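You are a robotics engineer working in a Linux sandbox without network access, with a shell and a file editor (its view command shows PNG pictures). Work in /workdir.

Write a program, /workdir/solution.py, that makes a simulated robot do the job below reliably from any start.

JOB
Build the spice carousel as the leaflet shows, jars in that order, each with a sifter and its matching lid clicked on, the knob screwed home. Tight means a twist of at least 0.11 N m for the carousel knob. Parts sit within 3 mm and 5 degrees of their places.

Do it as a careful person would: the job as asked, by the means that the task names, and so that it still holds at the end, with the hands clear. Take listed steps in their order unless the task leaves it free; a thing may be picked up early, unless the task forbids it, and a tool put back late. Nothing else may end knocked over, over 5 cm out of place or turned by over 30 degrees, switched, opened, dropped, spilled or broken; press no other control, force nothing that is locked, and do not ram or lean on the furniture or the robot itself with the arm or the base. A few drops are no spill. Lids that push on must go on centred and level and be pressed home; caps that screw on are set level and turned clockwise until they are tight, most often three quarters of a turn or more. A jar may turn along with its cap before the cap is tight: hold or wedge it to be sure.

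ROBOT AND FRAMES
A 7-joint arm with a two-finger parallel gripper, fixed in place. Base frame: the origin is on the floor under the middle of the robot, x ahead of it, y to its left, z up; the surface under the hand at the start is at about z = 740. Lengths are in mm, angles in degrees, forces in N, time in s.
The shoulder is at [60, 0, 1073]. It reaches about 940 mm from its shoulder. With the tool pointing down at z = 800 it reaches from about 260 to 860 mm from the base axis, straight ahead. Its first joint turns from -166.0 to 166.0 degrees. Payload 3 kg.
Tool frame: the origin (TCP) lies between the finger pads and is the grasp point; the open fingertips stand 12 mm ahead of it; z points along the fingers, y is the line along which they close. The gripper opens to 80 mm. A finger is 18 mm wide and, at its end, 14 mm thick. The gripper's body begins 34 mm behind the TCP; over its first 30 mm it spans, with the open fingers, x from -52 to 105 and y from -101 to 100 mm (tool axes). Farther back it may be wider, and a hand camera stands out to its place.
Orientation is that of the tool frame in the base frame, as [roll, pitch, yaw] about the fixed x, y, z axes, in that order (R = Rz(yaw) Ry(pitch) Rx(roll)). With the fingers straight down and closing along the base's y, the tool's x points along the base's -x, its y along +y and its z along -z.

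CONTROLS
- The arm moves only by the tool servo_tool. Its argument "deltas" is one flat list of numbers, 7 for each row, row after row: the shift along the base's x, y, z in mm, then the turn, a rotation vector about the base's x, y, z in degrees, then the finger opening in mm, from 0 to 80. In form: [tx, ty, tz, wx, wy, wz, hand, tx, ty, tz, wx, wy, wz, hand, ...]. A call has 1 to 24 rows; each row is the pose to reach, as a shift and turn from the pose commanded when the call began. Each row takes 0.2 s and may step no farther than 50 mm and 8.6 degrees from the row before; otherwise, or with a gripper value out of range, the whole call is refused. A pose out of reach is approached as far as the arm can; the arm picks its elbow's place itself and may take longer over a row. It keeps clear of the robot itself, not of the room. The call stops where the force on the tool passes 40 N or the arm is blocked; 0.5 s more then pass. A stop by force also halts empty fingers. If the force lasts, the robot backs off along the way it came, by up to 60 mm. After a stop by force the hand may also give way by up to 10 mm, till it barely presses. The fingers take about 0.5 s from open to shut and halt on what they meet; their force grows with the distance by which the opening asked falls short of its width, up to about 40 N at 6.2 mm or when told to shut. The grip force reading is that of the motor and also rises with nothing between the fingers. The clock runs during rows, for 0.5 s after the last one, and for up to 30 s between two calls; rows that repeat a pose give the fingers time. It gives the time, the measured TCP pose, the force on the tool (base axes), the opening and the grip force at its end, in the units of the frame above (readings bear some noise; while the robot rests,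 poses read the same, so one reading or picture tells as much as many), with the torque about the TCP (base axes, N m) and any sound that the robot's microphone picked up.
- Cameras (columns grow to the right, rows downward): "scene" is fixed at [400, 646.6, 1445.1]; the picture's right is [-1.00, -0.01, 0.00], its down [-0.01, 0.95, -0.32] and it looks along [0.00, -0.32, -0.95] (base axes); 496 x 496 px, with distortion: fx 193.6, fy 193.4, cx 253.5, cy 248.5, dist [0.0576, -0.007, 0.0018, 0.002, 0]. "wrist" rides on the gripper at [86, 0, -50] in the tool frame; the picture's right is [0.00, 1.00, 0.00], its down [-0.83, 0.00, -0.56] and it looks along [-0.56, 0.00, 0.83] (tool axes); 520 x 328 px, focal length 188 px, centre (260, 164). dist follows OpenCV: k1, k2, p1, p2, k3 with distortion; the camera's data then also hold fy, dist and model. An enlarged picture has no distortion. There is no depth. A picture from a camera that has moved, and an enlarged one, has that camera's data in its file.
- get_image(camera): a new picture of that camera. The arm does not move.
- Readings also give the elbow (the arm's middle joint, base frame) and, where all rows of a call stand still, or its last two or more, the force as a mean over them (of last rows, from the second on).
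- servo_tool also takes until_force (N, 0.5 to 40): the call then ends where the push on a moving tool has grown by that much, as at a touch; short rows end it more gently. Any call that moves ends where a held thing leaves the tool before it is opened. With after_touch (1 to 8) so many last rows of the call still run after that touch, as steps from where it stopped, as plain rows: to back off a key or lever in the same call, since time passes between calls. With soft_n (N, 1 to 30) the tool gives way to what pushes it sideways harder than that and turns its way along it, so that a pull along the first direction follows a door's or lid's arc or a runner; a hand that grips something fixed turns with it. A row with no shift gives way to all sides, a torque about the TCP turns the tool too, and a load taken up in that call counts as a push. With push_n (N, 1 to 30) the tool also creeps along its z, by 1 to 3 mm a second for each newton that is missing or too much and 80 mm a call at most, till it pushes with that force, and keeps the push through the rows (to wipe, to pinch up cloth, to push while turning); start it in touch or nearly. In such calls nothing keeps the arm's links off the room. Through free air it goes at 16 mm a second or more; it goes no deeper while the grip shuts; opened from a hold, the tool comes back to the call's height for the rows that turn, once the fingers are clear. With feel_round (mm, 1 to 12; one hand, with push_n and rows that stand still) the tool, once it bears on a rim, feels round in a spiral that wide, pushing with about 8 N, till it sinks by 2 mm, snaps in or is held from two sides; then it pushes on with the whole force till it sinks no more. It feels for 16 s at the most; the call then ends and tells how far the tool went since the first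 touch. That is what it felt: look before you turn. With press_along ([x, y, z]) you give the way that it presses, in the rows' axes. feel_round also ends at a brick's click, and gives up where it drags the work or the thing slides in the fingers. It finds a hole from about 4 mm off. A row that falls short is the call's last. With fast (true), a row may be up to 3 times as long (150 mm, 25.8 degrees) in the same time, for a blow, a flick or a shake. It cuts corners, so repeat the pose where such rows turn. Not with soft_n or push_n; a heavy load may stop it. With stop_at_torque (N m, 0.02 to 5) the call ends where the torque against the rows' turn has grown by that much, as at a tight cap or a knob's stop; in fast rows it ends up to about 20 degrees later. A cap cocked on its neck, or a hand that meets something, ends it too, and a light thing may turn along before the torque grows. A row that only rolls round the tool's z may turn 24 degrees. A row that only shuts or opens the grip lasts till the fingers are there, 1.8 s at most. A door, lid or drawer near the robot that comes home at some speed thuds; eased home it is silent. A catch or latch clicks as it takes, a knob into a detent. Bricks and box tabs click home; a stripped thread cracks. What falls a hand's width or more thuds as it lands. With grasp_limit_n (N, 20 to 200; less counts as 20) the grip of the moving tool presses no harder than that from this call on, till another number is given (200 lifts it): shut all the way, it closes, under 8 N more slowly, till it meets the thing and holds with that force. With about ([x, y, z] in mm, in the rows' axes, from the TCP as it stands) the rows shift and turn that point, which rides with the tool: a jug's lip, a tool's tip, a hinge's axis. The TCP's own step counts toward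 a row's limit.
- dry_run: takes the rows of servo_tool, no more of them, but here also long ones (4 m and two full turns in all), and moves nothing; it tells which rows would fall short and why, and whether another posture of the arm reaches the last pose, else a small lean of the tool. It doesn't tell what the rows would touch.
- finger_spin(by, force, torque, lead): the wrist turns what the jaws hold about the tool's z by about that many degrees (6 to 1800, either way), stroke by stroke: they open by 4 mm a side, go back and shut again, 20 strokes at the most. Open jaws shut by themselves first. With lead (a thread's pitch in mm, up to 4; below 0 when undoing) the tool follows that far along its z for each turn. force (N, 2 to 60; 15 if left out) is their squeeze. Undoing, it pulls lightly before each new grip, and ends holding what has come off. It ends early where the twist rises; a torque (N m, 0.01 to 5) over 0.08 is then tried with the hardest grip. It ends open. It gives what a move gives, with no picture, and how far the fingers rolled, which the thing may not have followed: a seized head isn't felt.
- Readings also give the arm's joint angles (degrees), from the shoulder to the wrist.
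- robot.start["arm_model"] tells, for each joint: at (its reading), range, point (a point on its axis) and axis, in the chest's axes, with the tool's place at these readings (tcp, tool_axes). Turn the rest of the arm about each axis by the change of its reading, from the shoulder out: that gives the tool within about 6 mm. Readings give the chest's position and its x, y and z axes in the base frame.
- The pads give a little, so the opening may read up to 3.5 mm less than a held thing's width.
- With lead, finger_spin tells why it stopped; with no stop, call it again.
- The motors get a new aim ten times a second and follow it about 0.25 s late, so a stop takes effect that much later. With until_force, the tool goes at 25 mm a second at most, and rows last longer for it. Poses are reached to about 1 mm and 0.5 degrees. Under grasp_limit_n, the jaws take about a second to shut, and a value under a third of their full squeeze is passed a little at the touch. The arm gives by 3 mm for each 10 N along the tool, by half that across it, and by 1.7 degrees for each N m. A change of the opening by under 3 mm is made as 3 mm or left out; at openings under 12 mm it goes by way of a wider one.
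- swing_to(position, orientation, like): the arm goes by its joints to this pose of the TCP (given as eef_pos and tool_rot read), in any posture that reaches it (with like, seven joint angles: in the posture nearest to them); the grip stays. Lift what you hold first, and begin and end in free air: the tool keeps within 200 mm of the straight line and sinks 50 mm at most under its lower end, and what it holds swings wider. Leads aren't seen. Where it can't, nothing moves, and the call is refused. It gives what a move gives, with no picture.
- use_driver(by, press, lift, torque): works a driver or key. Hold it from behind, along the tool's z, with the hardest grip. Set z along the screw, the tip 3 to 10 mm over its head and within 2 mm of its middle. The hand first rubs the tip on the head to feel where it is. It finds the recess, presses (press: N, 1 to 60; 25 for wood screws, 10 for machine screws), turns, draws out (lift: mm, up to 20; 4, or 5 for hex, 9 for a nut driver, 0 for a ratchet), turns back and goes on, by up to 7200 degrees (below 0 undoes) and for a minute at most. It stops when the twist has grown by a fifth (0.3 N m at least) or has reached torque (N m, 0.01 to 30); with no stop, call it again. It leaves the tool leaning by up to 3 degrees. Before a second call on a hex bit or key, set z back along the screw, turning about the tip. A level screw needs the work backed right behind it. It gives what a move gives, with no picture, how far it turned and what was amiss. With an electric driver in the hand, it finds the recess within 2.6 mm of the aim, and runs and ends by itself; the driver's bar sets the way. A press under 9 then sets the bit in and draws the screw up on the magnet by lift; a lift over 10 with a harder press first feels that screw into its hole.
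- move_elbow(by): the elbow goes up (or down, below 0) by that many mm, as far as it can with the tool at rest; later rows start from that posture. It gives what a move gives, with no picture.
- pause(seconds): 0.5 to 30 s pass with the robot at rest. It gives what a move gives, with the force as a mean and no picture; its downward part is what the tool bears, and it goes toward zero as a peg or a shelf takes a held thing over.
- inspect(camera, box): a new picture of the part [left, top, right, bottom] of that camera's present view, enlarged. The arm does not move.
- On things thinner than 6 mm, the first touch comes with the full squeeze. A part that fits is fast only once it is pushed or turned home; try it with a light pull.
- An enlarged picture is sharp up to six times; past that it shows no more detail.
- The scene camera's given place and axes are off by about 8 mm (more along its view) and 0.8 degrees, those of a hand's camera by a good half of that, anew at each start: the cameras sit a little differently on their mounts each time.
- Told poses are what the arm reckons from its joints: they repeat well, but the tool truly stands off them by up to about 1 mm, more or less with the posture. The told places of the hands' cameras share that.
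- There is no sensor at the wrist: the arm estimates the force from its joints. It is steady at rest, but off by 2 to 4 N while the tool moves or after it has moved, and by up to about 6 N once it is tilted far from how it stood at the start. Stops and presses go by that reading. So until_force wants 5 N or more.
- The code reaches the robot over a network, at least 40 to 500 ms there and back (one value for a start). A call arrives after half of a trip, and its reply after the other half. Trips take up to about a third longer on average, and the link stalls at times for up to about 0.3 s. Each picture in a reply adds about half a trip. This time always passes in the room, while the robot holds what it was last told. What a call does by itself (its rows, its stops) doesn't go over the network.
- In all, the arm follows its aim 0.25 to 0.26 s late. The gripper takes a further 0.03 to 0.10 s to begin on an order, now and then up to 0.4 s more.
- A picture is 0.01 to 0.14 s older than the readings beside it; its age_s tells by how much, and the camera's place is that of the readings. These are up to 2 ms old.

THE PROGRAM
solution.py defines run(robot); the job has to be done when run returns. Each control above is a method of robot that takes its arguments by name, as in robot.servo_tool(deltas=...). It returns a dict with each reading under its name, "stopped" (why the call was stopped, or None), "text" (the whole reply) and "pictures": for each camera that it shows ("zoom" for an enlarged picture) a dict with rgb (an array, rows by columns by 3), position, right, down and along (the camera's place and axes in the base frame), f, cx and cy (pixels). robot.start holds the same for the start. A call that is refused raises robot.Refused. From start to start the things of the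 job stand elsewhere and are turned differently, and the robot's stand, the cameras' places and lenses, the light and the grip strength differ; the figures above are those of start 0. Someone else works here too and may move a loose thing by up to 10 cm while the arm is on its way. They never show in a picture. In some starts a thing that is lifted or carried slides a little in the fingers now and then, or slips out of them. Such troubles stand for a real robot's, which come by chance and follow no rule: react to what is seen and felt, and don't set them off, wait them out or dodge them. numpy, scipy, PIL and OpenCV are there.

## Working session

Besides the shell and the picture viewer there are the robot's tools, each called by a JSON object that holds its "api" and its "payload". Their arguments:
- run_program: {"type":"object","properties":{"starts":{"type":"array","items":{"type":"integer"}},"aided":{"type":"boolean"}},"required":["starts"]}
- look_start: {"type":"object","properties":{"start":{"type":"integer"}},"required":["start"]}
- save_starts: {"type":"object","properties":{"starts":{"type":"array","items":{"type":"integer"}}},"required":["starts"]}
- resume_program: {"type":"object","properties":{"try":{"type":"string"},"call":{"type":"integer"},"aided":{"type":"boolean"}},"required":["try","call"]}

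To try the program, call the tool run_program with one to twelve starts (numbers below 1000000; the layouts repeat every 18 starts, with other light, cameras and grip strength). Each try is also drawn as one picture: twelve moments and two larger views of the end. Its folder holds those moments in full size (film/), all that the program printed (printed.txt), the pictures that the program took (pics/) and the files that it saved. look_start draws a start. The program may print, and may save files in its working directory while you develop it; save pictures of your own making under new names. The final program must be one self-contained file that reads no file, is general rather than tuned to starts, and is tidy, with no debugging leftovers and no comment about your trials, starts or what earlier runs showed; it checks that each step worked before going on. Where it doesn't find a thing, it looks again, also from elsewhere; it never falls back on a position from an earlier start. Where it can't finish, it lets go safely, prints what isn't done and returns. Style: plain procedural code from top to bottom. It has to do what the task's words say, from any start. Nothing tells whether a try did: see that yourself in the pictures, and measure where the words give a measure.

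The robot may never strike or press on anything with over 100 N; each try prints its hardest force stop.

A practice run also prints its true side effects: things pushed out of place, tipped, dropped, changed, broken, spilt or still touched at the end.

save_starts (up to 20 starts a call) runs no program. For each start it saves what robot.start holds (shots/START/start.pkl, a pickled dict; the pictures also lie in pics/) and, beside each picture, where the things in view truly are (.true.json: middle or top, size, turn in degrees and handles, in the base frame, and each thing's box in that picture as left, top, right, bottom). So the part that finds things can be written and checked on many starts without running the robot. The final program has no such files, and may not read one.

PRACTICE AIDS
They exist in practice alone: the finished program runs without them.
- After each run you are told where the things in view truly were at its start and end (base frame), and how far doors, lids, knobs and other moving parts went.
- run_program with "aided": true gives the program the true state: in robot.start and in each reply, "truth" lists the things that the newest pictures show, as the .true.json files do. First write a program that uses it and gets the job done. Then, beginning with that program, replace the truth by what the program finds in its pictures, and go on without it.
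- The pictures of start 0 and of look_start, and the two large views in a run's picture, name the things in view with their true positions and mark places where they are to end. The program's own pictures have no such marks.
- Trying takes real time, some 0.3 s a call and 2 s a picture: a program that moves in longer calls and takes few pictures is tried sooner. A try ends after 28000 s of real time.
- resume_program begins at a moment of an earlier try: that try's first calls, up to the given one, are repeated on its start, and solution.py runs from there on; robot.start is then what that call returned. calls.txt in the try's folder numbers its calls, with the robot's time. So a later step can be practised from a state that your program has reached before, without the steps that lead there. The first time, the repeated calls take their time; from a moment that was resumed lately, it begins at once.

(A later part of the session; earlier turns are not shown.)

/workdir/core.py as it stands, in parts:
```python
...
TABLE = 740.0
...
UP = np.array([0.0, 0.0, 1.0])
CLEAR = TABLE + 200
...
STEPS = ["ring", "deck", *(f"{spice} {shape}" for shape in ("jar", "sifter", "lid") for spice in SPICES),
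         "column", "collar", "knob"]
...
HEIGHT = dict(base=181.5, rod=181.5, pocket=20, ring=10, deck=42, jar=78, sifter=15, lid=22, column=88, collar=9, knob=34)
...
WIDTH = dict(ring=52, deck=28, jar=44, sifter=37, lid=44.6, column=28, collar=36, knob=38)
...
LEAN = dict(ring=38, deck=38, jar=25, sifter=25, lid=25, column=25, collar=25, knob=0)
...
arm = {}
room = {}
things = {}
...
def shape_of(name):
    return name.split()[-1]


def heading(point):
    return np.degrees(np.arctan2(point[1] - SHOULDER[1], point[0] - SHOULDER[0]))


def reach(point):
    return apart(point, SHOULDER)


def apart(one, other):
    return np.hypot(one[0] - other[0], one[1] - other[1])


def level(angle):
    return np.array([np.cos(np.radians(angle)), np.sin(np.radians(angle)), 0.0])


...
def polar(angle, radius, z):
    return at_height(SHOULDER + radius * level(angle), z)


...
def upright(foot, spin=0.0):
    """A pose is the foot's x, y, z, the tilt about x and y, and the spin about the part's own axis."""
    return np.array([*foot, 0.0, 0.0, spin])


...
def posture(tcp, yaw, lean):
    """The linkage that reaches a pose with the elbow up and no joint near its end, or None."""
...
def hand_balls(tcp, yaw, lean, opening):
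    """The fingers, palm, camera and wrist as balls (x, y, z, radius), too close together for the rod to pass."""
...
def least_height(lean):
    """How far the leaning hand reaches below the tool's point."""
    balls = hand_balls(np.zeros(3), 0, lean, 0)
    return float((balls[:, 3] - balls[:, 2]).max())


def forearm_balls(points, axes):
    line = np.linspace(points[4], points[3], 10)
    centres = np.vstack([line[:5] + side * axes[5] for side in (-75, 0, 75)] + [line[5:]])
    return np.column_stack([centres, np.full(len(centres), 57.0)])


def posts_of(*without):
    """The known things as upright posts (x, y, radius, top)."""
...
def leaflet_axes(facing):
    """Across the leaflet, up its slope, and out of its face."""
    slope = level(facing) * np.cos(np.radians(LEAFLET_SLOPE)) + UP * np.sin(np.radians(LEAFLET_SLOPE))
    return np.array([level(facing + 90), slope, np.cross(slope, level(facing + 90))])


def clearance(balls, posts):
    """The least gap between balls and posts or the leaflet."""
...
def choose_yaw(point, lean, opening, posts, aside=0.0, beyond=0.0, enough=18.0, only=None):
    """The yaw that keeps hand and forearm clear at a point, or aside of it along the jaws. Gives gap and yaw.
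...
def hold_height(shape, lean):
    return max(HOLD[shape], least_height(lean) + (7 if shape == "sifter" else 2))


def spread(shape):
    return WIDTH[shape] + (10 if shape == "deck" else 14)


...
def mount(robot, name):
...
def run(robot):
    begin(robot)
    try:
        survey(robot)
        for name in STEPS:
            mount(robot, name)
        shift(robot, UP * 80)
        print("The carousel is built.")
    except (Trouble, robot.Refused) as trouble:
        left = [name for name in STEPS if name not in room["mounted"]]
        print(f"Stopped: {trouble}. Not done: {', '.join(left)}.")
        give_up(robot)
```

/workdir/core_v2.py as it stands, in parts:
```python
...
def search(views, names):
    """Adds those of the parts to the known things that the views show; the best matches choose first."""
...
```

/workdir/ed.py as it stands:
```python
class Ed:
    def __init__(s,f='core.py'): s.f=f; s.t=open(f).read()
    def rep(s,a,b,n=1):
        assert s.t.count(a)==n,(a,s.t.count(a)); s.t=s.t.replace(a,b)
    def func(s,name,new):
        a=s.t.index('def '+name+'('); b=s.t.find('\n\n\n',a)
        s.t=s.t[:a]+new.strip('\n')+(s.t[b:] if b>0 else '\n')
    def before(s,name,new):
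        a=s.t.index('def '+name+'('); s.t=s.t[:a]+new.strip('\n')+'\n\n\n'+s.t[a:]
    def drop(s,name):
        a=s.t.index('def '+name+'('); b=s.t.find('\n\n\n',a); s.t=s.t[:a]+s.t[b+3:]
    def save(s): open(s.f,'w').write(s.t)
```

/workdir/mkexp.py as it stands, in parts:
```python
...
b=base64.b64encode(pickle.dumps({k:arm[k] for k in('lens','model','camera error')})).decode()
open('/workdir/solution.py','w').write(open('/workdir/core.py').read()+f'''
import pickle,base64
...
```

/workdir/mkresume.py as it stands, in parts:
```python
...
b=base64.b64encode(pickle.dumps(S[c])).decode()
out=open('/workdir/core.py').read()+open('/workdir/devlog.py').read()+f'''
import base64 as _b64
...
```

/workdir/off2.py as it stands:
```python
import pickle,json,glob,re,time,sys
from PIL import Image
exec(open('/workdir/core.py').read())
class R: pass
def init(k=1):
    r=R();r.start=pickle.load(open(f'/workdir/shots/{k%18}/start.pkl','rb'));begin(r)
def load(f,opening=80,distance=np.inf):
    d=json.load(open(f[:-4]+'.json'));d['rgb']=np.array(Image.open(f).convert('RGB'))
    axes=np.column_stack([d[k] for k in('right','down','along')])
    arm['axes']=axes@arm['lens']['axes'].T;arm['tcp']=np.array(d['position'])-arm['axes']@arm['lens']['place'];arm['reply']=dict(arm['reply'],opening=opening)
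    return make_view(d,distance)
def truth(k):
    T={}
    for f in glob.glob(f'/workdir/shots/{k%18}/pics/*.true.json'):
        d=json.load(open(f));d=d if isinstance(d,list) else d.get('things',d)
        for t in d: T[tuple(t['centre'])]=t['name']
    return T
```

```bash
cd /workdir && cat > p3.py <<'E'
import sys,os
exec(open('/workdir/off2.py').read())
init(1)
print({l:round(least_height(l),1) for l in (-44,-38,-35,-32,-25,-12,0,12,25,32,38,44,50)})
S={}
for f in sorted(glob.glob('runs/05[2378]_start*/states.pkl')):
    k=int(re.search(r'start(\d+)',f).group(1)); d=pickle.load(open(f,'rb'))
    if len({v[0] for v in d.values()})==20: S.setdefault(k%18,[]).append((len(d),k,f))
print({k:[x[1] for x in v] for k,v in sorted(S.items())})
pickle.dump({k:min(v)[2] for k,v in S.items()},open('laystates.pkl','wb'))
E
OMP_NUM_THREADS=1 python p3.py; grep -h "pick " runs/05[2378]_start*/log.txt | grep -v "lean 25', \[0.0, 0.0\|lean 38', \[0.0, 0.0\|lean 0', \[0.0, 0.0" | sed 's/^ *[0-9.]* c[0-9]* *//' | sort | cut -c1-130
```

```text
{-44: 32.0, -38: 19.9, -35: 15.0, -32: 14.9, -25: 14.7, -12: 13.6, 0: 12.0, 12: 13.6, 25: 14.7, 32: 14.9, 38: 15.0, 44: 14.9, 50: 14.6}
{0: [108], 1: [109], 2: [74, 110], 3: [111], 4: [112], 5: [113], 6: [78, 78, 96, 114], 7: [79, 115], 8: [80, 116], 9: [63, 81, 99, 117], 10: [82, 100], 11: [65, 83, 101], 12: [66, 84, 102], 13: [85, 103], 14: [86, 104], 15: [105], 16: [106], 17: [89, 107]}
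pick garlic jar [645.0, -689.0, 740.0] r904 ('turn 188 lean 44', [-3.2, 3.8, 58.0], 0, 0)
pick garlic jar [648.0, -685.0, 740.0] r903 ('turn 188 lean 44', [-3.3, 3.8, 58.0], 0, 0)
pick garlic sifter [532.0, 584.0, 740.0] r751 ('turn 135 lean -12', [0.0, 0.0, 20.6], 0, 0)
pick garlic sifter [534.0, 583.0, 740.0] r752 ('turn 135 lean -12', [0.0, 0.0, 20.6], 0, 0)
pick garlic sifter [805.0, 456.0, 740.0] r873 ('turn 188 lean 32', [0.0, 0.0, 21.9], 0, 0)
pick garlic sifter [806.0, -203.0, 740.0] r774 ('turn 52 lean -12', [0.0, 0.0, 20.6], 0, 0)
pick garlic sifter [862.0, -356.0, 740.0] r878 ('turn 172 lean 32', [0.0, 0.0, 21.9], 0, 0)
pick garlic sifter [913.0, -135.0, 740.0] r864 ('turn 22 lean -25', [-4.9, 0.8, 21.7], 0, 0)
pick knob [422.0, 722.0, 740.0] r808 ('turn 142 lean 12', [0.0, 0.0, 22.0], 0, 0)
pick paprika lid [740.0, 18.0, 762.0] r680 ('turn 128 lean 55', [-10.8, 13.1, -0.2], 91, 0)
pick paprika lid [740.0, 24.0, 762.0] r680 ('turn 128 lean 55', [0.0, 0.0, -4.7], 90, 90)
pick paprika lid [802.0, 63.0, 762.0] r745 ('turn 11 lean -35', [-16.3, -4.7, -0.7], -92, 0)
pick paprika lid [802.0, 64.0, 762.0] r744 ('turn 15 lean -35', [-16.0, -5.8, -0.1], -90, 0)
pick pepper lid [534.0, -224.0, 762.0] r524 ('turn 90 lean 55', [8.1, 17.0, -0.7], 92, 0)
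pick pepper lid [538.0, -221.0, 762.0] r526 ('turn 90 lean 55', [0.0, 0.0, -4.7], 90, 90)
pick pepper lid [738.0, -551.0, 740.0] r873 ('turn 165 lean 32', [0.0, 0.0, 17.0], 0, 0)
pick pepper lid [739.0, -546.0, 740.0] r872 ('turn 158 lean 32', [0.0, 0.0, 17.0], 0, 0)
pick pepper sifter [636.0, -240.0, 758.0] r624 ('turn -60 lean -35', [-2.4, 17.8, 0.3], -89, 0)
pick pepper sifter [716.0, -581.0, 740.0] r876 ('turn 165 lean 32', [0.0, 0.0, 21.9], 0, 0)
pick pepper sifter [717.0, -578.0, 740.0] r875 ('turn 165 lean 32', [0.0, 0.0, 21.9], 0, 0)
pick pepper sifter [835.0, -415.0, 740.0] r879 ('turn 180 lean 32', [0.0, 0.0, 21.9], 0, 0)
pick pepper sifter [840.0, -329.0, 755.0] r847 ('turn 52 lean -35', [0.0, 0.0, 3.0], -90, -90)
pick pepper sifter [860.0, -355.0, 740.0] r876 ('turn 165 lean 32', [0.0, 0.0, 21.9], 0, 0)
pick pepper sifter [861.0, -352.0, 740.0] r875 ('turn 165 lean 32', [0.0, 0.0, 21.9], 0, 0)
pick pepper sifter [904.0, -213.0, 740.0] r870 ('turn 195 lean 25', [-4.8, 1.2, 21.7], 0, 0)
pick pepper sifter [904.0, -215.0, 740.0] r871 ('turn 188 lean 50', [-4.8, 1.2, 21.6], 0, 0)
pick sage jar [323.0, -496.0, 762.0] r561 ('turn -115 lean 55', [-57.9, -2.8, -0.5], 90, 0)
pick sage jar [757.0, 545.0, 740.0] r885 ('turn 180 lean 32', [0.0, 0.0, 58.0], 0, 0)
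pick sage jar [902.0, -317.0, 740.0] r900 ('turn 188 lean 44', [0.0, 0.0, 58.0], 0, 0)
pick sage jar [902.0, -317.0, 740.0] r900 ('turn 188 lean 44', [0.0, 0.0, 58.0], 0, 0)
pick sage jar [902.0, -317.0, 740.0] r900 None
pick sage jar [904.0, -317.0, 740.0] r901 ('turn 180 lean 44', [-4.7, 1.8, 58.0], 0, 0)
pick sage jar [904.0, -317.0, 740.0] r901 ('turn 188 lean 50', [0.0, 0.0, 58.0], 0, 0)
pick sage jar [904.0, -317.0, 740.0] r901 None
pick sage jar [905.0, -318.0, 740.0] r903 ('turn 180 lean 44', [-4.7, 1.8, 58.0], 0, 0)
pick sage jar [905.0, -318.0, 740.0] r903 ('turn 188 lean 44', [-4.7, 1.8, 58.0], 0, 0)
pick sage jar [905.0, -318.0, 740.0] r903 None
pick sage jar [905.0, -320.0, 740.0] r903 ('turn 180 lean 44', [-4.7, 1.8, 58.0], 0, 0)
pick sage jar [905.0, -320.0, 740.0] r903 ('turn 188 lean 44', [-4.7, 1.8, 58.0], 0, 0)
pick sage jar [905.0, -320.0, 740.0] r903 None
pick turmeric jar [494.0, 647.0, 740.0] r779 ('turn 128 lean 12', [0.0, 0.0, 58.0], 0, 0)
pick turmeric jar [896.0, 269.0, 740.0] r879 ('turn 165 lean 32', [0.0, 0.0, 58.0], 0, 0)
pick turmeric lid [804.0, -50.0, 740.0] r746 ('turn 38 lean 12', [0.0, 0.0, 17.0], 0, 0)
pick turmeric lid [805.0, -50.0, 740.0] r746 ('turn 38 lean 12', [0.0, 0.0, 17.0], 0, 0)
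```

```bash
cd /workdir && cat > p4.py <<'E'
import sys,os,copy
exec(open('/workdir/off2.py').read())
init(1)
F=pickle.load(open('laystates.pkl','rb'))
def bestgap(name,posts,leans,shorts=(0,5)):
    shape,foot=shape_of(name),things[name][:3]; best=(-99,)
    sides=[(0,a) for a in (-13,13) if HEIGHT[shape]<40 and WIDTH[shape]<46]
    for short,aside in [(s,0) for s in shorts]+sides:
        for lean in [LEAN[shape]]+leans+[0]*(shape not in('jar','knob')):
            g,y=choose_yaw(foot+UP*hold_height(shape,lean)-short*level(heading(foot)),lean,80. if aside else spread(shape),posts,aside)
            if g>best[0]: best=(round(g,1),lean,round(y-heading(foot)),short,aside)
            if g>12: return best
    return best
for lay in map(int,sys.argv[1:]):
    d=pickle.load(open(F[lay],'rb')); seen=set()
    for c,(n,a,r,t) in sorted(d.items()):
        if n in seen: continue
        seen.add(n); arm.update(a); room.update(r); things.clear(); things.update(copy.deepcopy(t))
        things[n][:3]+=1.5*level(heading(things[n]))
        old=[25,32,38,44,50,12,-12,-25]
        b=bestgap(n,posts_of(n),old)
        if b[0]<12:
            print(lay,n,np.round(things[n][:2]),'r%.0f'%reach(things[n]),'old',b,'new',bestgap(n,posts_of(n),old+[-35]),'new10',bestgap(n,posts_of(n),old+[-35],(0,5,10)),flush=True)
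E
(OMP_NUM_THREADS=1 python p4.py 0 1 2 3 4 5 6 7 8 > o1.txt & OMP_NUM_THREADS=1 python p4.py 9 10 11 12 13 14 15 16 17 > o2.txt; wait); cat o1.txt o2.txt | sed 's/np.float64//g'
```

```text
0 sage jar [846. 377.] r872 old (10.3, 25, 180, 5, 0) new (10.3, 25, 180, 5, 0) new10 (11.2, 25, 180, 10, 0)
4 turmeric jar [495. 648.] r781 old (5.7, 12, 128, 0, 0) new (5.7, 12, 128, 0, 0) new10 (7.1, -12, 113, 10, 0)
4 knob [422. 724.] r809 old (1.7, 12, 142, 5, 0) new (1.7, 12, 142, 5, 0) new10 (1.7, 12, 142, 5, 0)
7 garlic jar [ 646. -690.] r906 old (-2.2, 50, 188, 5, 0) new (-2.2, 50, 188, 5, 0) new10 (10.8, 38, 180, 10, 0)
9 sage jar [ 906. -319.] r904 old (-9.8, 50, 158, 5, 0) new (-9.8, 50, 158, 5, 0) new10 (-3.7, 50, 150, 10, 0)
13 pepper sifter [ 905. -215.] r872 old (-0.4, 50, 188, 5, 0) new (17.6, -35, 30, 0, 0) new10 (17.6, -35, 30, 0, 0)
14 turmeric lid [806. -50.] r747 old (6.6, 12, 38, 0, 0) new (6.6, 12, 38, 0, 0) new10 (6.6, 12, 38, 0, 0)
15 garlic sifter [820. -67.] r763 old (10.9, 12, 45, 0, 13) new (10.9, 12, 45, 0, 13) new10 (11.3, 12, 45, 10, 0)
```

```bash
cd /workdir && cat > p5.py <<'E'
import sys,os,copy
sys.argv=sys.argv[:1]
exec(open('/workdir/p4.py').read())
old=[25,32,38,44,50,12,-12,-25]
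room['leaflet']=None
for n in ('sage jar','sage sifter','sage lid','knob','column','ring','collar'):
    out=[]
    for r in range(876,921,2):
        things.clear(); things[n]=upright(polar(-30,r,TABLE))
        ok=any(posture(things[n][:3]+UP*hold_height(shape_of(n),l)-5*level(-30),-30+t,l) and posture(polar(-30,r-5,CLEAR+70),-30+t,l) for l in (38,44,50) for t in (172.5,180,187.5))
        if ok: out.append(r)
    print(n,'max r',max(out) if out else None)
for lay,n in ((7,'garlic jar'),(9,'sage jar'),(4,'knob'),(4,'turmeric jar')):
    d=pickle.load(open(F[lay],'rb'))
    _,a,r,t=[v for c,v in sorted(d.items()) if v[0]==n][0]
    arm.update(a); room.update(r); things.clear(); things.update(copy.deepcopy(t))
    T=truth(lay); p=min(T,key=lambda c:apart(c,things[n])); print(lay,n,'true',p,T[p],'r %.1f'%reach(p),'leaflet',np.round(room['leaflet'][0]), 'near',[(m,round(apart(things[m],things[n]))) for m in sorted(things,key=lambda m:apart(things[m],things[n]))[1:3] if m not in room['mounted']])
    if lay==4:
        foot0,ax0=room['leaflet']; f0=np.degrees(np.arctan2(ax0[1,1],ax0[1,0]))
        for dd,df in ((0,0),(-5,0),(-5,1.5),(-5,-1.5),(-9,0)):
            room['leaflet']=foot0+dd*level(f0),leaflet_axes(f0+df)
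            print('   ',dd,df,bestgap(n,posts_of(n),old),bestgap(n,posts_of(n),old+[-35]),bestgap(n,posts_of(n),old+[-35,6,18,-6,-18]))
E
OMP_NUM_THREADS=1 python p5.py | sed 's/np.float64//g'; grep -h "leaflet" runs/*start{22,40,58,76,94,112}/log.txt
```

```text
sage jar max r 906
sage sifter max r 894
sage lid max r 894
knob max r 894
column max r 914
ring max r 892
collar max r 892
7 garlic jar true (646.0, -687.0, 779.0) garlic spice jar r 903.0 leaflet [867. -59. 740.] near [('paprika lid', 85), ('pepper lid', 166)]
9 sage jar true (903.0, -319.0, 779.0) sage spice jar r 901.3 leaflet [882.  50. 740.] near [('turmeric jar', 86), ('turmeric sifter', 188)]
4 knob true (419.0, 722.0, 757.0) carousel knob r 806.3 leaflet [482. 797. 740.] near []
    0 0 (1.6, 12, 142, 0, 0) (1.6, 12, 142, 0, 0) (3.6, 6, 135, 0, 0)
    -5 0 (1.6, 12, 142, 0, 0) (1.6, 12, 142, 0, 0) (3.6, 6, 135, 0, 0)
    -5 1.5 (1.6, 12, 142, 0, 0) (1.6, 12, 142, 0, 0) (3.6, 6, 135, 0, 0)
    -5 -1.5 (1.6, 12, 142, 0, 0) (1.6, 12, 142, 0, 0) (3.6, 6, 135, 0, 0)
    -9 0 (1.6, 12, 142, 0, 0) (1.6, 12, 142, 0, 0) (3.6, 6, 135, 0, 0)
4 turmeric jar true (492.0, 648.0, 779.0) turmeric spice jar r 778.8 leaflet [482. 797. 740.] near [('garlic sifter', 75)]
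    0 0 (5.6, 12, 128, 0, 0) (5.6, 12, 128, 0, 0) (16.4, -6, 120, 0, 0)
    -5 0 (5.6, 12, 128, 0, 0) (5.6, 12, 128, 0, 0) (16.4, -6, 120, 0, 0)
    -5 1.5 (5.6, 12, 128, 0, 0) (5.6, 12, 128, 0, 0) (16.4, -6, 120, 0, 0)
    -5 -1.5 (5.6, 12, 128, 0, 0) (5.6, 12, 128, 0, 0) (16.4, -6, 120, 0, 0)
    -9 0 (5.6, 12, 128, 0, 0) (5.6, 12, 128, 0, 0) (16.4, -6, 120, 0, 0)
  67.1 c44   leaflet [481.0, 790.0, 740.0] [0.33, 0.37, 0.87]
  64.6 c42   leaflet [480.0, 794.0, 740.0] [0.33, 0.37, 0.87]
  59.5 c42   leaflet [479.0, 791.0, 740.0] [0.34, 0.37, 0.87]
  69.3 c44   leaflet [480.0, 794.0, 740.0] [0.34, 0.36, 0.87]
  66.2 c42   leaflet [479.0, 791.0, 740.0] [0.33, 0.37, 0.87]
  70.3 c44   leaflet [482.0, 797.0, 740.0] [0.36, 0.35, 0.87]grep: runs/*start22/log.txt: No such file or directory
grep: runs/*start94/log.txt: No such file or directory
```

```bash
cd /workdir && cat > p6.py <<'E'
import sys,os,copy
sys.argv=sys.argv[:1]
exec(open('/workdir/p4.py').read())
d=pickle.load(open(F[4],'rb')); n='knob'
_,a,r,t=[v for c,v in sorted(d.items()) if v[0]==n][0]
arm.update(a); room.update(r); things.clear(); things.update(copy.deepcopy(t))
print(np.round(things['base'][:2]),apart(things['base'],things[n]), things['deck'][5])
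foot=things[n][:3]; h=heading(foot); posts=posts_of(n); none=np.zeros((0,4)); leaf=room['leaflet']
for lean in (-35,-25,-18,-12,-6,0,6,12,18,25,32):
    rows=[]
    for turn in np.arange(-105,203,3.75):
      for short,aside in ((0,0),(5,0),(0,-13),(0,13)):
        yaw=h+turn; op=80 if aside else spread(n)
        tcp=foot+UP*hold_height(n,lean)-short*level(h)+aside*level(yaw+90)
        b=hand_balls(tcp,yaw,lean,op); room['leaflet']=leaf; gl=clearance(b,none); room['leaflet']=None; gp=clearance(b,posts); room['leaflet']=leaf
        if min(gl,gp)<-6: continue
        links=posture(tcp,yaw,lean)
        if not links: continue
        fg=clearance(forearm_balls(*links),posts)
        rows.append((min(gl,gp,fg/3),turn,short,aside,round(gl,1),round(gp,1),round(fg,1)))
    rows.sort(reverse=True); print(lean,[r[1:] for r in rows[:4]])
E
OMP_NUM_THREADS=1 python p6.py | sed 's/np.float64//g'; grep -h "pick knob" runs/*start{40,58,76,112}/log.txt
```

```text
[377. 557.] 170.97135441017488 6.251001818803534
-35 [((-63.75), 0, 13, 36.7, -5.3, 21.8), ((-67.5), 0, 13, 34.7, -5.3, 27.9)]
-25 [((-67.5), 0, 13, 34.0, -3.9, 21.5), ((-63.75), 0, 13, 36.1, -5.2, 19.5), ((-26.25), 0, 13, 66.7, -3.8, -22.5), ((-26.25), 0, 0, 69.4, -3.7, -23.1)]
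-18 [((-33.75), 0, 13, 59.5, -1.2, -3.4), ((-33.75), 0, 0, 65.2, -1.2, -4.0), ((-30.0), 0, 13, 63.1, 4.3, -5.5), ((-30.0), 0, 0, 67.3, 4.2, -6.7)]
-12 [((-37.5), 0, 0, 63.4, 4.9, 4.8), ((-33.75), 5, 0, 69.5, 5.9, 4.2), ((-33.75), 0, 0, 65.4, 9.8, 3.8), ((-30.0), 5, 0, 71.6, 10.8, 3.4)]
-6 [((-45.0), 0, 0, 60.0, 5.3, 10.8), ((-41.25), 5, 0, 65.9, 7.7, 10.6), ((-41.25), 0, 0, 61.8, 9.8, 10.4), ((-37.5), 5, 0, 67.8, 10.0, 10.2)]
0 [((71.25), 0, 13, 31.9, 5.4, 14.1), ((67.5), 0, 13, 31.6, 9.2, 13.8), ((63.75), 0, 13, 31.4, 11.2, 13.5), ((60.0), 0, 13, 31.4, 14.9, 13.1)]
6 [((135.0), 0, 0, 40.7, 5.3, 10.8), ((138.75), 5, 0, 43.2, 7.7, 10.6), ((138.75), 0, 0, 39.1, 9.8, 10.4), ((142.5), 5, 0, 42.0, 10.0, 10.2)]
12 [((142.5), 0, 0, 49.1, 4.9, 4.8), ((146.25), 5, 0, 52.4, 5.9, 4.3), ((146.25), 0, 0, 48.3, 9.8, 3.8), ((150.0), 5, 0, 52.0, 10.8, 3.4)]
18 [((146.25), 0, -13, 57.3, -1.2, -3.4), ((146.25), 0, 0, 60.0, -1.2, -3.9), ((150.0), 0, -13, 57.7, 4.3, -5.5), ((150.0), 0, 0, 59.7, 4.2, -6.7)]
25 [((112.5), 0, -13, 34.0, -3.9, 21.5), ((116.25), 0, -13, 36.1, -5.2, 19.5), ((153.75), 0, -13, 66.7, -3.8, -22.4), ((153.75), 0, 0, 69.4, -3.7, -23.0)]
32 [((112.5), 0, -13, 34.4, -3.5, 29.6), ((116.25), 0, -13, 36.5, -5.3, 24.0)]
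 801.2 c489  pick knob [422.0, 722.0, 740.0] r808 ('turn 142 lean 12', [0.0, 0.0, 22.0], 0, 0)
 834.1 c503  pick knob [246.0, 716.0, 740.0] r740 ('turn 120 lean 0', [0.0, 0.0, 22.0], 0, 0)
```

```bash
cd /workdir && python - <<'E'
from ed import Ed
e=Ed()
e.rep('''(25, 32, 38, 44, 50, 12, -12, -25) if lean''','''(25, 32, 38, 44, 50, 12, -12, -25, -35) if lean''')
e.rep('''    for short, aside in [(0, 0), (5, 0)] + sides:
        for lean in leans''','''    for short, aside in [(0, 0), (5, 0), *sides, (10, 0)]:
        if short > 5 and (options or reach(foot) < END_OF_REACH):
            break
        for lean in leans''')
e.rep('''FINGERTIP = 12.0
''','''FINGERTIP = 12.0
END_OF_REACH = 885.0
''')
e.save()
E
cp core.py core_v6.py
python - <<'E'
t=open('/workdir/core.py').read()
a='''    for short, aside in [(0, 0), (5, 0), *sides, (10, 0)]:'''
t=t.replace(a,'''    for short, aside in ([(10, 0)] if reach(foot) > 895 else [(0, 0), (5, 0), *sides, (10, 0)]):''')
t=t.replace("        for name in STEPS:\n            mount(robot, name)","        for name in STEPS[:12]:\n            mount(robot, name)").replace('print("The carousel is built.")','print("practice: stopped after the sifters")')
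open('/workdir/solution.py','w').write(t+open('/workdir/devlog.py').read())
E
diff core.py solution.py | head -20
```

```text
947c947
<     for short, aside in [(0, 0), (5, 0), *sides, (10, 0)]:
---
>     for short, aside in ([(10, 0)] if reach(foot) > 895 else [(0, 0), (5, 0), *sides, (10, 0)]):
1303c1303
<         for name in STEPS:
---
>         for name in STEPS[:12]:
1306c1306
<         print("The carousel is built.")
---
>         print("practice: stopped after the sifters")
1310a1311,1379
> 
> 
> # ---- development logging (not part of the final program)
> import traceback, time as _time
> _log = open('log.txt', 'w')
> def L(*a):
>     print(f"{arm.get('reply',{}).get('time',0):6.1f} c{_calls[0]:<4d}", *a, file=_log, flush=True)
```

{"api": "run_program", "payload": {"starts": [121,103,85,129,111,115,79,117,99]}}

```text
start 121: the program ran to its end; ended at 604 s after 298 calls; force stops 0; side effects: none; picture: runs/061_start121/film.png
truly, at the start (base frame, mm): carousel base middle [594.0, 81.0, 831.0], turned -89.0 degrees; glide ring middle [571.0, 454.0, 745.0], turned 81.0 degrees; carousel deck middle [569.0, 290.0, 761.0], turned 3.0 degrees; carousel column middle [823.0, 116.0, 784.0], turned 104.0 degrees; brass carousel collar middle [690.0, 490.0, 744.0], turned 128.0 degrees; sage spice jar middle [808.0, -393.0, 779.0], turned -94.0 degrees; spice sifter middle [614.0, -252.0, 747.0], turned 35.0 degrees; paprika spice jar middle [695.0, -427.0, 779.0], turned -11.0 degrees; spice sifter middle [904.0, -214.0, 747.0], turned -8.0 degrees; turmeric spice jar middle [840.0, -220.0, 779.0], turned -19.0 degrees; spice sifter middle [674.0, -47.0, 747.0], turned 53.0 degrees; garlic spice jar middle [770.0, -39.0, 779.0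], turned -23.0 degrees; spice sifter middle [794.0, -139.0, 747.0], turned -75.0 degrees; pepper spice jar middle [596.0, -160.0, 779.0], turned -114.0 degrees; spice sifter middle [483.0, -230.0, 747.0], turned -178.0 degrees; carousel knob middle [750.0, 268.0, 757.0], turned 155.0 degrees
truly, at the end (base frame, mm): carousel base middle [594.0, 81.0, 831.0], turned -90.0 degrees; carousel deck middle [595.0, 81.0, 789.0], turned 11.0 degrees; carousel column middle [823.0, 116.0, 784.0], turned 104.0 degrees; brass carousel collar middle [690.0, 490.0, 744.0], turned 128.0 degrees; sage spice jar middle [652.0, 75.0, 815.0], turned -134.0 degrees; spice sifter middle [652.0, 75.0, 855.0], turned 22.0 degrees; paprika spice jar middle [618.0, 133.0, 815.0], turned 21.0 degrees; spice sifter middle [605.0, 24.0, 855.0], turned 76.0 degrees; turmeric spice jar middle [551.0, 121.0, 815.0], turned 3.0 degrees; spice sifter middle [618.0, 134.0, 855.0], turned 64.0 degrees; garlic spice jar middle [543.0, 53.0, 815.0], turned -164.0 degrees; spice sifter middle [544.0, 53.0, 855.0], turned -65.0 degrees; pepper spice jar middle [605.0, 24.0, 815.0], turned -20.0 degrees; spice sifter middle [552.0, 122.0, 855.0], turned -113.0 degrees; carousel knob middle [750.0, 268.0, 757.0], turned 155.0 degrees; green spice lid middle [710.0, -186.0, 751.0], turned -42.0 degrees
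practice: stopped after the sifters

start 103: the program ran to its end; ended at 458 s after 218 calls; force stops 0; side effects: none; picture: runs/061_start103/film.png
truly, at the start (base frame, mm): carousel base middle [594.0, 80.0, 831.0], turned -89.0 degrees; glide ring middle [572.0, 454.0, 745.0], turned 81.0 degrees; carousel deck middle [569.0, 289.0, 761.0], turned 3.0 degrees; carousel column middle [823.0, 115.0, 784.0], turned 104.0 degrees; brass carousel collar middle [690.0, 489.0, 744.0], turned 128.0 degrees; sage spice jar middle [808.0, -394.0, 779.0], turned -94.0 degrees; spice sifter middle [614.0, -252.0, 747.0], turned 35.0 degrees; paprika spice jar middle [694.0, -427.0, 779.0], turned -11.0 degrees; spice sifter middle [904.0, -215.0, 747.0], turned -8.0 degrees; turmeric spice jar middle [840.0, -220.0, 779.0], turned -19.0 degrees; spice sifter middle [674.0, -48.0, 747.0], turned 53.0 degrees; garlic spice jar middle [770.0, -39.0, 779.0], turned -23.0 degrees; spice sifter middle [794.0, -139.0, 747.0], turned -75.0 degrees; pepper spice jar middle [595.0, -161.0, 779.0], turned -114.0 degrees; spice sifter middle [483.0, -230.0, 747.0], turned -178.0 degrees; carousel knob middle [751.0, 268.0, 757.0], turned 155.0 degrees
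truly, at the end (base frame, mm): carousel base middle [519.0, 103.0, 831.0], turned -96.0 degrees; glide ring middle [542.0, 162.0, 763.0], turned -84.0 degrees; carousel deck middle [569.0, 289.0, 761.0], turned 3.0 degrees; carousel column middle [823.0, 115.0, 784.0], turned 104.0 degrees; brass carousel collar middle [690.0, 489.0, 744.0], turned 128.0 degrees; sage spice jar middle [808.0, -394.0, 779.0], turned -94.0 degrees; spice sifter middle [614.0, -252.0, 747.0], turned 35.0 degrees; paprika spice jar middle [694.0, -427.0, 779.0], turned -11.0 degrees; turmeric spice jar middle [840.0, -220.0, 779.0], turned -19.0 degrees; spice sifter middle [674.0, -48.0, 747.0], turned 53.0 degrees; garlic spice jar middle [770.0, -39.0, 779.0], turned -23.0 degrees; spice sifter middle [794.0, -139.0, 747.0], turned -75.0 degrees; pepper spice jar middle [595.0, -161.0, 779.0], turned -114.0 degrees; spice sifter middle [483.0, -230.0, 747.0], turned -178.0 degrees; carousel knob middle [751.0, 268.0, 757.0], turned 155.0 degrees; green spice lid middle [709.0, -186.0, 751.0], turned -42.0 degrees
ring: it slipped out
Stopped: the move ended early (out of reach). Not done: ring, deck, sage jar, paprika jar, turmeric jar, garlic jar, pepper jar, sage sifter, paprika sifter, turmeric sifter, garlic sifter, pepper sifter, sage lid, paprika lid, turmeric lid, garlic lid, pepper lid, column, collar, knob.

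start 85: the program ran to its end; ended at 489 s after 295 calls; force stops 0; side effects: none; picture: runs/061_start85/film.png
truly, at the start (base frame, mm): carousel base middle [594.0, 80.0, 831.0], turned -89.0 degrees; glide ring middle [572.0, 454.0, 745.0], turned 81.0 degrees; carousel deck middle [569.0, 289.0, 761.0], turned 3.0 degrees; carousel column middle [823.0, 115.0, 784.0], turned 104.0 degrees; brass carousel collar middle [690.0, 489.0, 744.0], turned 128.0 degrees; sage spice jar middle [808.0, -394.0, 779.0], turned -94.0 degrees; spice sifter middle [614.0, -252.0, 747.0], turned 35.0 degrees; paprika spice jar middle [694.0, -427.0, 779.0], turned -11.0 degrees; spice sifter middle [904.0, -215.0, 747.0], turned -8.0 degrees; turmeric spice jar middle [840.0, -220.0, 779.0], turned -19.0 degrees; spice sifter middle [674.0, -48.0, 747.0], turned 53.0 degrees; garlic spice jar middle [770.0, -39.0, 779.0], turned -23.0 degrees; spice sifter middle [794.0, -139.0, 747.0], turned -75.0 degrees; pepper spice jar middle [595.0, -161.0, 779.0], turned -114.0 degrees; spice sifter middle [483.0, -230.0, 747.0], turned -178.0 degrees; carousel knob middle [751.0, 268.0, 757.0], turned 155.0 degrees
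truly, at the end (base frame, mm): carousel base middle [594.0, 80.0, 831.0], turned -89.0 degrees; carousel deck middle [595.0, 80.0, 789.0], turned 4.0 degrees; carousel column middle [823.0, 115.0, 784.0], turned 104.0 degrees; brass carousel collar middle [690.0, 489.0, 744.0], turned 128.0 degrees; sage spice jar middle [651.0, 67.0, 815.0], turned 164.0 degrees; spice sifter middle [627.0, 130.0, 855.0], turned 103.0 degrees; paprika spice jar middle [626.0, 130.0, 815.0], turned 27.0 degrees; spice sifter middle [599.0, 23.0, 855.0], turned 68.0 degrees; turmeric spice jar middle [558.0, 125.0, 815.0], turned 3.0 degrees; spice sifter middle [651.0, 67.0, 855.0], turned 56.0 degrees; garlic spice jar middle [541.0, 58.0, 815.0], turned -170.0 degrees; spice sifter middle [558.0, 125.0, 855.0], turned 86.0 degrees; pepper spice jar middle [599.0, 23.0, 815.0], turned -95.0 degrees; spice sifter middle [541.0, 59.0, 855.0], turned -105.0 degrees; carousel knob middle [751.0, 268.0, 757.0], turned 155.0 degrees; green spice lid middle [709.0, -186.0, 751.0], turned -42.0 degrees
practice: stopped after the sifters

start 129: the program ran to its end; ended at 584 s after 311 calls; force stops 0; side effects: none; picture: runs/061_start129/film.png
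truly, at the start (base frame, mm): carousel base middle [569.0, 139.0, 831.0], turned -135.0 degrees; glide ring middle [789.0, 451.0, 745.0], turned 93.0 degrees; carousel deck middle [549.0, 419.0, 761.0], turned -80.0 degrees; carousel column middle [725.0, 354.0, 784.0], turned 17.0 degrees; brass carousel collar middle [516.0, 651.0, 744.0], turned 126.0 degrees; sage spice jar middle [551.0, -289.0, 779.0], turned -82.0 degrees; spice sifter middle [912.0, -133.0, 747.0], turned -136.0 degrees; paprika spice jar middle [707.0, -113.0, 779.0], turned 82.0 degrees; spice sifter middle [773.0, -31.0, 747.0], turned 96.0 degrees; turmeric spice jar middle [756.0, -297.0, 779.0], turned 121.0 degrees; spice sifter middle [743.0, 154.0, 747.0], turned 140.0 degrees; garlic spice jar middle [658.0, -303.0, 779.0], turned -23.0 degrees; spice sifter middle [864.0, -226.0, 747.0], turned 111.0 degrees; pepper spice jar middle [742.0, 244.0, 779.0], turned -129.0 degrees; spice sifter middle [387.0, -326.0, 747.0], turned 75.0 degrees; carousel knob middle [441.0, 572.0, 757.0], turned 35.0 degrees
truly, at the end (base frame, mm): carousel base middle [569.0, 139.0, 831.0], turned -135.0 degrees; carousel deck middle [570.0, 138.0, 789.0], turned -83.0 degrees; carousel column middle [725.0, 354.0, 784.0], turned 17.0 degrees; brass carousel collar middle [516.0, 651.0, 744.0], turned 126.0 degrees; sage spice jar middle [621.0, 111.0, 815.0], turned 154.0 degrees; spice sifter middle [560.0, 83.0, 855.0], turned 166.0 degrees; paprika spice jar middle [613.0, 179.0, 815.0], turned 125.0 degrees; spice sifter middle [614.0, 179.0, 855.0], turned 116.0 degrees; turmeric spice jar middle [546.0, 192.0, 815.0], turned -164.0 degrees; spice sifter middle [621.0, 111.0, 855.0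], turned 131.0 degrees; garlic spice jar middle [513.0, 132.0, 815.0], turned -17.0 degrees; spice sifter middle [514.0, 131.0, 855.0], turned 108.0 degrees; pepper spice jar middle [559.0, 82.0, 815.0], turned 86.0 degrees; spice sifter middle [547.0, 192.0, 855.0], turned 150.0 degrees; carousel knob middle [441.0, 572.0, 757.0], turned 35.0 degrees; green spice lid middle [408.0, 80.0, 751.0], turned -1.0 degrees
practice: stopped after the sifters

start 111: the program ran to its end; ended at 751 s after 326 calls; force stops 0; side effects: none; picture: runs/061_start111/film.png
truly, at the start (base frame, mm): carousel base middle [569.0, 139.0, 831.0], turned -135.0 degrees; glide ring middle [789.0, 451.0, 745.0], turned 93.0 degrees; carousel deck middle [549.0, 419.0, 761.0], turned -80.0 degrees; carousel column middle [725.0, 354.0, 784.0], turned 17.0 degrees; brass carousel collar middle [516.0, 651.0, 744.0], turned 126.0 degrees; sage spice jar middle [551.0, -289.0, 779.0], turned -82.0 degrees; spice sifter middle [912.0, -133.0, 747.0], turned -136.0 degrees; paprika spice jar middle [707.0, -113.0, 779.0], turned 82.0 degrees; spice sifter middle [773.0, -31.0, 747.0], turned 96.0 degrees; turmeric spice jar middle [756.0, -297.0, 779.0], turned 121.0 degrees; spice sifter middle [743.0, 154.0, 747.0], turned 140.0 degrees; garlic spice jar middle [658.0, -303.0, 779.0], turned -23.0 degrees; spice sifter middle [864.0, -226.0, 747.0], turned 111.0 degrees; pepper spice jar middle [742.0, 244.0, 779.0], turned -129.0 degrees; spice sifter middle [387.0, -326.0, 747.0], turned 75.0 degrees; carousel knob middle [441.0, 572.0, 757.0], turned 35.0 degrees
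truly, at the end (base frame, mm): carousel base middle [569.0, 139.0, 831.0], turned -135.0 degrees; carousel deck middle [570.0, 138.0, 789.0], turned -83.0 degrees; carousel column middle [725.0, 354.0, 784.0], turned 17.0 degrees; brass carousel collar middle [516.0, 651.0, 744.0], turned 126.0 degrees; sage spice jar middle [620.0, 110.0, 815.0], turned 154.0 degrees; spice sifter middle [972.0, -73.0, 747.0], turned 47.0 degrees; paprika spice jar middle [612.0, 178.0, 815.0], turned 124.0 degrees; spice sifter middle [612.0, 179.0, 855.0], turned 115.0 degrees; turmeric spice jar middle [546.0, 191.0, 815.0], turned -165.0 degrees; spice sifter middle [620.0, 110.0, 855.0], turned 131.0 degrees; garlic spice jar middle [512.0, 133.0, 815.0], turned -17.0 degrees; spice sifter middle [546.0, 191.0, 855.0], turned 111.0 degrees; pepper spice jar middle [558.0, 82.0, 815.0], turned 86.0 degrees; spice sifter middle [387.0, -326.0, 747.0], turned 75.0 degrees; carousel knob middle [441.0, 572.0, 757.0], turned 35.0 degrees; green spice lid middle [408.0, 80.0, 751.0], turned -1.0 degrees
garlic sifter: the move ended early (stopped in row 5: the held thing left the tool; the commanded pose is now the measured one)
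garlic sifter: the hand can't get at the garlic sifter
garlic sifter: the hand can't get at the garlic sifter
garlic sifter: the hand can't get at the garlic sifter
garlic sifter: the hand can't get at the garlic sifter
Stopped: the garlic sifter can't be mounted. Not done: garlic sifter, pepper sifter, sage lid, paprika lid, turmeric lid, garlic lid, pepper lid, column, collar, knob.

start 115: the program ran to its end; ended at 806 s after 354 calls; force stops 0; side effects: none; picture: runs/061_start115/film.png
truly, at the start (base frame, mm): carousel base middle [737.0, -142.0, 831.0], turned 9.0 degrees; glide ring middle [530.0, 170.0, 745.0], turned -49.0 degrees; carousel deck middle [516.0, 8.0, 761.0], turned 2.0 degrees; carousel column middle [692.0, 42.0, 784.0], turned -144.0 degrees; brass carousel collar middle [811.0, 268.0, 744.0], turned -92.0 degrees; sage spice jar middle [653.0, -473.0, 779.0], turned -130.0 degrees; spice sifter middle [459.0, -269.0, 747.0], turned -149.0 degrees; paprika spice jar middle [788.0, -463.0, 779.0], turned 76.0 degrees; spice sifter middle [775.0, -372.0, 747.0], turned -180.0 degrees; turmeric spice jar middle [370.0, -177.0, 779.0], turned 170.0 degrees; spice sifter middle [554.0, -179.0, 747.0], turned 155.0 degrees; garlic spice jar middle [646.0, -687.0, 779.0], turned -4.0 degrees; spice sifter middle [672.0, -375.0, 747.0], turned 12.0 degrees; pepper spice jar middle [536.0, -511.0, 779.0], turned -50.0 degrees; spice sifter middle [579.0, -315.0, 747.0], turned -48.0 degrees; carousel knob middle [768.0, 14.0, 757.0], turned -61.0 degrees
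truly, at the end (base frame, mm): carousel base middle [737.0, -142.0, 831.0], turned 9.0 degrees; carousel deck middle [739.0, -142.0, 789.0], turned 14.0 degrees; carousel column middle [692.0, 42.0, 784.0], turned -144.0 degrees; brass carousel collar middle [811.0, 268.0, 744.0], turned -92.0 degrees; sage spice jar middle [796.0, -147.0, 815.0], turned -82.0 degrees; spice sifter middle [689.0, -173.0, 855.0], turned -145.0 degrees; paprika spice jar middle [760.0, -89.0, 815.0], turned 80.0 degrees; spice sifter middle [753.0, -198.0, 855.0], turned -123.0 degrees; turmeric spice jar middle [693.0, -104.0, 815.0], turned -124.0 degrees; spice sifter middle [694.0, -104.0, 855.0], turned 166.0 degrees; garlic spice jar middle [688.0, -173.0, 815.0], turned 135.0 degrees; spice sifter middle [760.0, -89.0, 855.0], turned 36.0 degrees; pepper spice jar middle [752.0, -199.0, 815.0], turned -71.0 degrees; spice sifter middle [796.0, -147.0, 855.0], turned 122.0 degrees; carousel knob middle [768.0, 14.0, 757.0], turned -61.0 degrees; green spice lid middle [721.0, -287.0, 751.0], turned -95.0 degrees
sage jar: the move ended early (stopped in row 4: the held thing left the tool; the commanded pose is now the measured one)
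practice: stopped after the sifters

start 79: the program ran to its end; ended at 583 s after 293 calls; force stops 0; side effects: none; picture: runs/061_start79/film.png
truly, at the start (base frame, mm): carousel base middle [737.0, -142.0, 831.0], turned 9.0 degrees; glide ring middle [530.0, 170.0, 745.0], turned -49.0 degrees; carousel deck middle [516.0, 8.0, 761.0], turned 2.0 degrees; carousel column middle [692.0, 42.0, 784.0], turned -144.0 degrees; brass carousel collar middle [810.0, 268.0, 744.0], turned -92.0 degrees; sage spice jar middle [653.0, -473.0, 779.0], turned -130.0 degrees; spice sifter middle [459.0, -269.0, 747.0], turned -149.0 degrees; paprika spice jar middle [788.0, -462.0, 779.0], turned 76.0 degrees; spice sifter middle [775.0, -371.0, 747.0], turned -180.0 degrees; turmeric spice jar middle [370.0, -176.0, 779.0], turned 170.0 degrees; spice sifter middle [554.0, -179.0, 747.0], turned 155.0 degrees; garlic spice jar middle [646.0, -687.0, 779.0], turned -4.0 degrees; spice sifter middle [672.0, -375.0, 747.0], turned 12.0 degrees; pepper spice jar middle [536.0, -511.0, 779.0], turned -50.0 degrees; spice sifter middle [579.0, -315.0, 747.0], turned -48.0 degrees; carousel knob middle [768.0, 14.0, 757.0], turned -61.0 degrees
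truly, at the end (base frame, mm): carousel base middle [737.0, -142.0, 831.0], turned 9.0 degrees; carousel deck middle [738.0, -142.0, 789.0], turned 13.0 degrees; carousel column middle [692.0, 42.0, 784.0], turned -144.0 degrees; brass carousel collar middle [810.0, 268.0, 744.0], turned -92.0 degrees; sage spice jar middle [795.0, -147.0, 815.0], turned -132.0 degrees; spice sifter middle [693.0, -103.0, 855.0], turned -144.0 degrees; paprika spice jar middle [759.0, -88.0, 815.0], turned 79.0 degrees; spice sifter middle [751.0, -198.0, 855.0], turned -123.0 degrees; turmeric spice jar middle [693.0, -104.0, 815.0], turned -124.0 degrees; spice sifter middle [760.0, -89.0, 855.0], turned -170.0 degrees; garlic spice jar middle [687.0, -171.0, 815.0], turned 127.0 degrees; spice sifter middle [688.0, -171.0, 855.0], turned 50.0 degrees; pepper spice jar middle [750.0, -198.0, 815.0], turned -42.0 degrees; spice sifter middle [795.0, -147.0, 855.0], turned 99.0 degrees; carousel knob middle [768.0, 14.0, 757.0], turned -61.0 degrees; green spice lid middle [721.0, -287.0, 751.0], turned -95.0 degrees
practice: stopped after the sifters

start 117: the program ran to its end; ended at 649 s after 319 calls; force stops 0; side effects: none; picture: runs/061_start117/film.png
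truly, at the start (base frame, mm): carousel base middle [621.0, 23.0, 831.0], turned 99.0 degrees; glide ring middle [413.0, 192.0, 745.0], turned -118.0 degrees; carousel deck middle [678.0, 313.0, 761.0], turned 20.0 degrees; carousel column middle [527.0, 219.0, 784.0], turned 159.0 degrees; brass carousel collar middle [504.0, 409.0, 744.0], turned -13.0 degrees; sage spice jar middle [903.0, -319.0, 779.0], turned 107.0 degrees; spice sifter middle [743.0, -221.0, 747.0], turned 71.0 degrees; paprika spice jar middle [740.0, -455.0, 779.0], turned -42.0 degrees; spice sifter middle [765.0, -32.0, 747.0], turned 16.0 degrees; turmeric spice jar middle [824.0, -286.0, 779.0], turned 71.0 degrees; spice sifter middle [450.0, -247.0, 747.0], turned 126.0 degrees; garlic spice jar middle [770.0, -100.0, 779.0], turned -67.0 degrees; spice sifter middle [591.0, -450.0, 747.0], turned 16.0 degrees; pepper spice jar middle [650.0, -122.0, 779.0], turned 70.0 degrees; spice sifter middle [406.0, -379.0, 747.0], turned 3.0 degrees; carousel knob middle [762.0, 61.0, 757.0], turned 121.0 degrees
truly, at the end (base frame, mm): carousel base middle [621.0, 23.0, 831.0], turned 99.0 degrees; carousel deck middle [622.0, 23.0, 789.0], turned 17.0 degrees; carousel column middle [527.0, 219.0, 784.0], turned 159.0 degrees; brass carousel collar middle [504.0, 409.0, 744.0], turned -13.0 degrees; sage spice jar middle [680.0, 22.0, 815.0], turned 8.0 degrees; spice sifter middle [574.0, 58.0, 855.0], turned 117.0 degrees; paprika spice jar middle [641.0, 78.0, 815.0], turned -15.0 degrees; spice sifter middle [680.0, 22.0, 855.0], turned 6.0 degrees; turmeric spice jar middle [574.0, 57.0, 815.0], turned 143.0 degrees; spice sifter middle [639.0, -34.0, 855.0], turned -32.0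 degrees; garlic spice jar middle [574.0, -11.0, 815.0], turned 172.0 degrees; spice sifter middle [641.0, 78.0, 855.0], turned 82.0 degrees; pepper spice jar middle [639.0, -33.0, 815.0], turned 55.0 degrees; spice sifter middle [574.0, -11.0, 855.0], turned 79.0 degrees; carousel knob middle [762.0, 61.0, 757.0], turned 121.0 degrees; green spice lid middle [445.0, 56.0, 751.0], turned -92.0 degrees
practice: stopped after the sifters

start 99: the program ran to its end; ended at 617 s after 339 calls; force stops 0; side effects: none; picture: runs/061_start99/film.png
truly, at the start (base frame, mm): carousel base middle [622.0, 23.0, 831.0], turned 99.0 degrees; glide ring middle [413.0, 191.0, 745.0], turned -118.0 degrees; carousel deck middle [678.0, 313.0, 761.0], turned 20.0 degrees; carousel column middle [527.0, 219.0, 784.0], turned 159.0 degrees; brass carousel collar middle [504.0, 409.0, 744.0], turned -13.0 degrees; sage spice jar middle [903.0, -319.0, 779.0], turned 107.0 degrees; spice sifter middle [743.0, -221.0, 747.0], turned 71.0 degrees; paprika spice jar middle [740.0, -455.0, 779.0], turned -42.0 degrees; spice sifter middle [765.0, -32.0, 747.0], turned 16.0 degrees; turmeric spice jar middle [824.0, -287.0, 779.0], turned 70.0 degrees; spice sifter middle [450.0, -247.0, 747.0], turned 126.0 degrees; garlic spice jar middle [770.0, -101.0, 779.0], turned -67.0 degrees; spice sifter middle [591.0, -450.0, 747.0], turned 16.0 degrees; pepper spice jar middle [650.0, -122.0, 779.0], turned 70.0 degrees; spice sifter middle [406.0, -379.0, 747.0], turned 3.0 degrees; carousel knob middle [762.0, 61.0, 757.0], turned 121.0 degrees
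truly, at the end (base frame, mm): carousel base middle [622.0, 23.0, 831.0], turned 99.0 degrees; carousel deck middle [623.0, 23.0, 789.0], turned 18.0 degrees; carousel column middle [527.0, 219.0, 784.0], turned 159.0 degrees; brass carousel collar middle [504.0, 409.0, 744.0], turned -13.0 degrees; sage spice jar middle [679.0, 22.0, 815.0], turned 4.0 degrees; spice sifter middle [640.0, -32.0, 855.0], turned 41.0 degrees; paprika spice jar middle [640.0, 78.0, 815.0], turned -15.0 degrees; spice sifter middle [640.0, 79.0, 855.0], turned 86.0 degrees; turmeric spice jar middle [575.0, 56.0, 815.0], turned 142.0 degrees; spice sifter middle [576.0, -11.0, 855.0], turned -158.0 degrees; garlic spice jar middle [575.0, -12.0, 815.0], turned -97.0 degrees; spice sifter middle [679.0, 22.0, 855.0], turned 42.0 degrees; pepper spice jar middle [640.0, -32.0, 815.0], turned 56.0 degrees; spice sifter middle [575.0, 57.0, 855.0], turned 79.0 degrees; carousel knob middle [762.0, 61.0, 757.0], turned 121.0 degrees; green spice lid middle [445.0, 56.0, 751.0], turned -92.0 degrees
practice: stopped after the sifters
```

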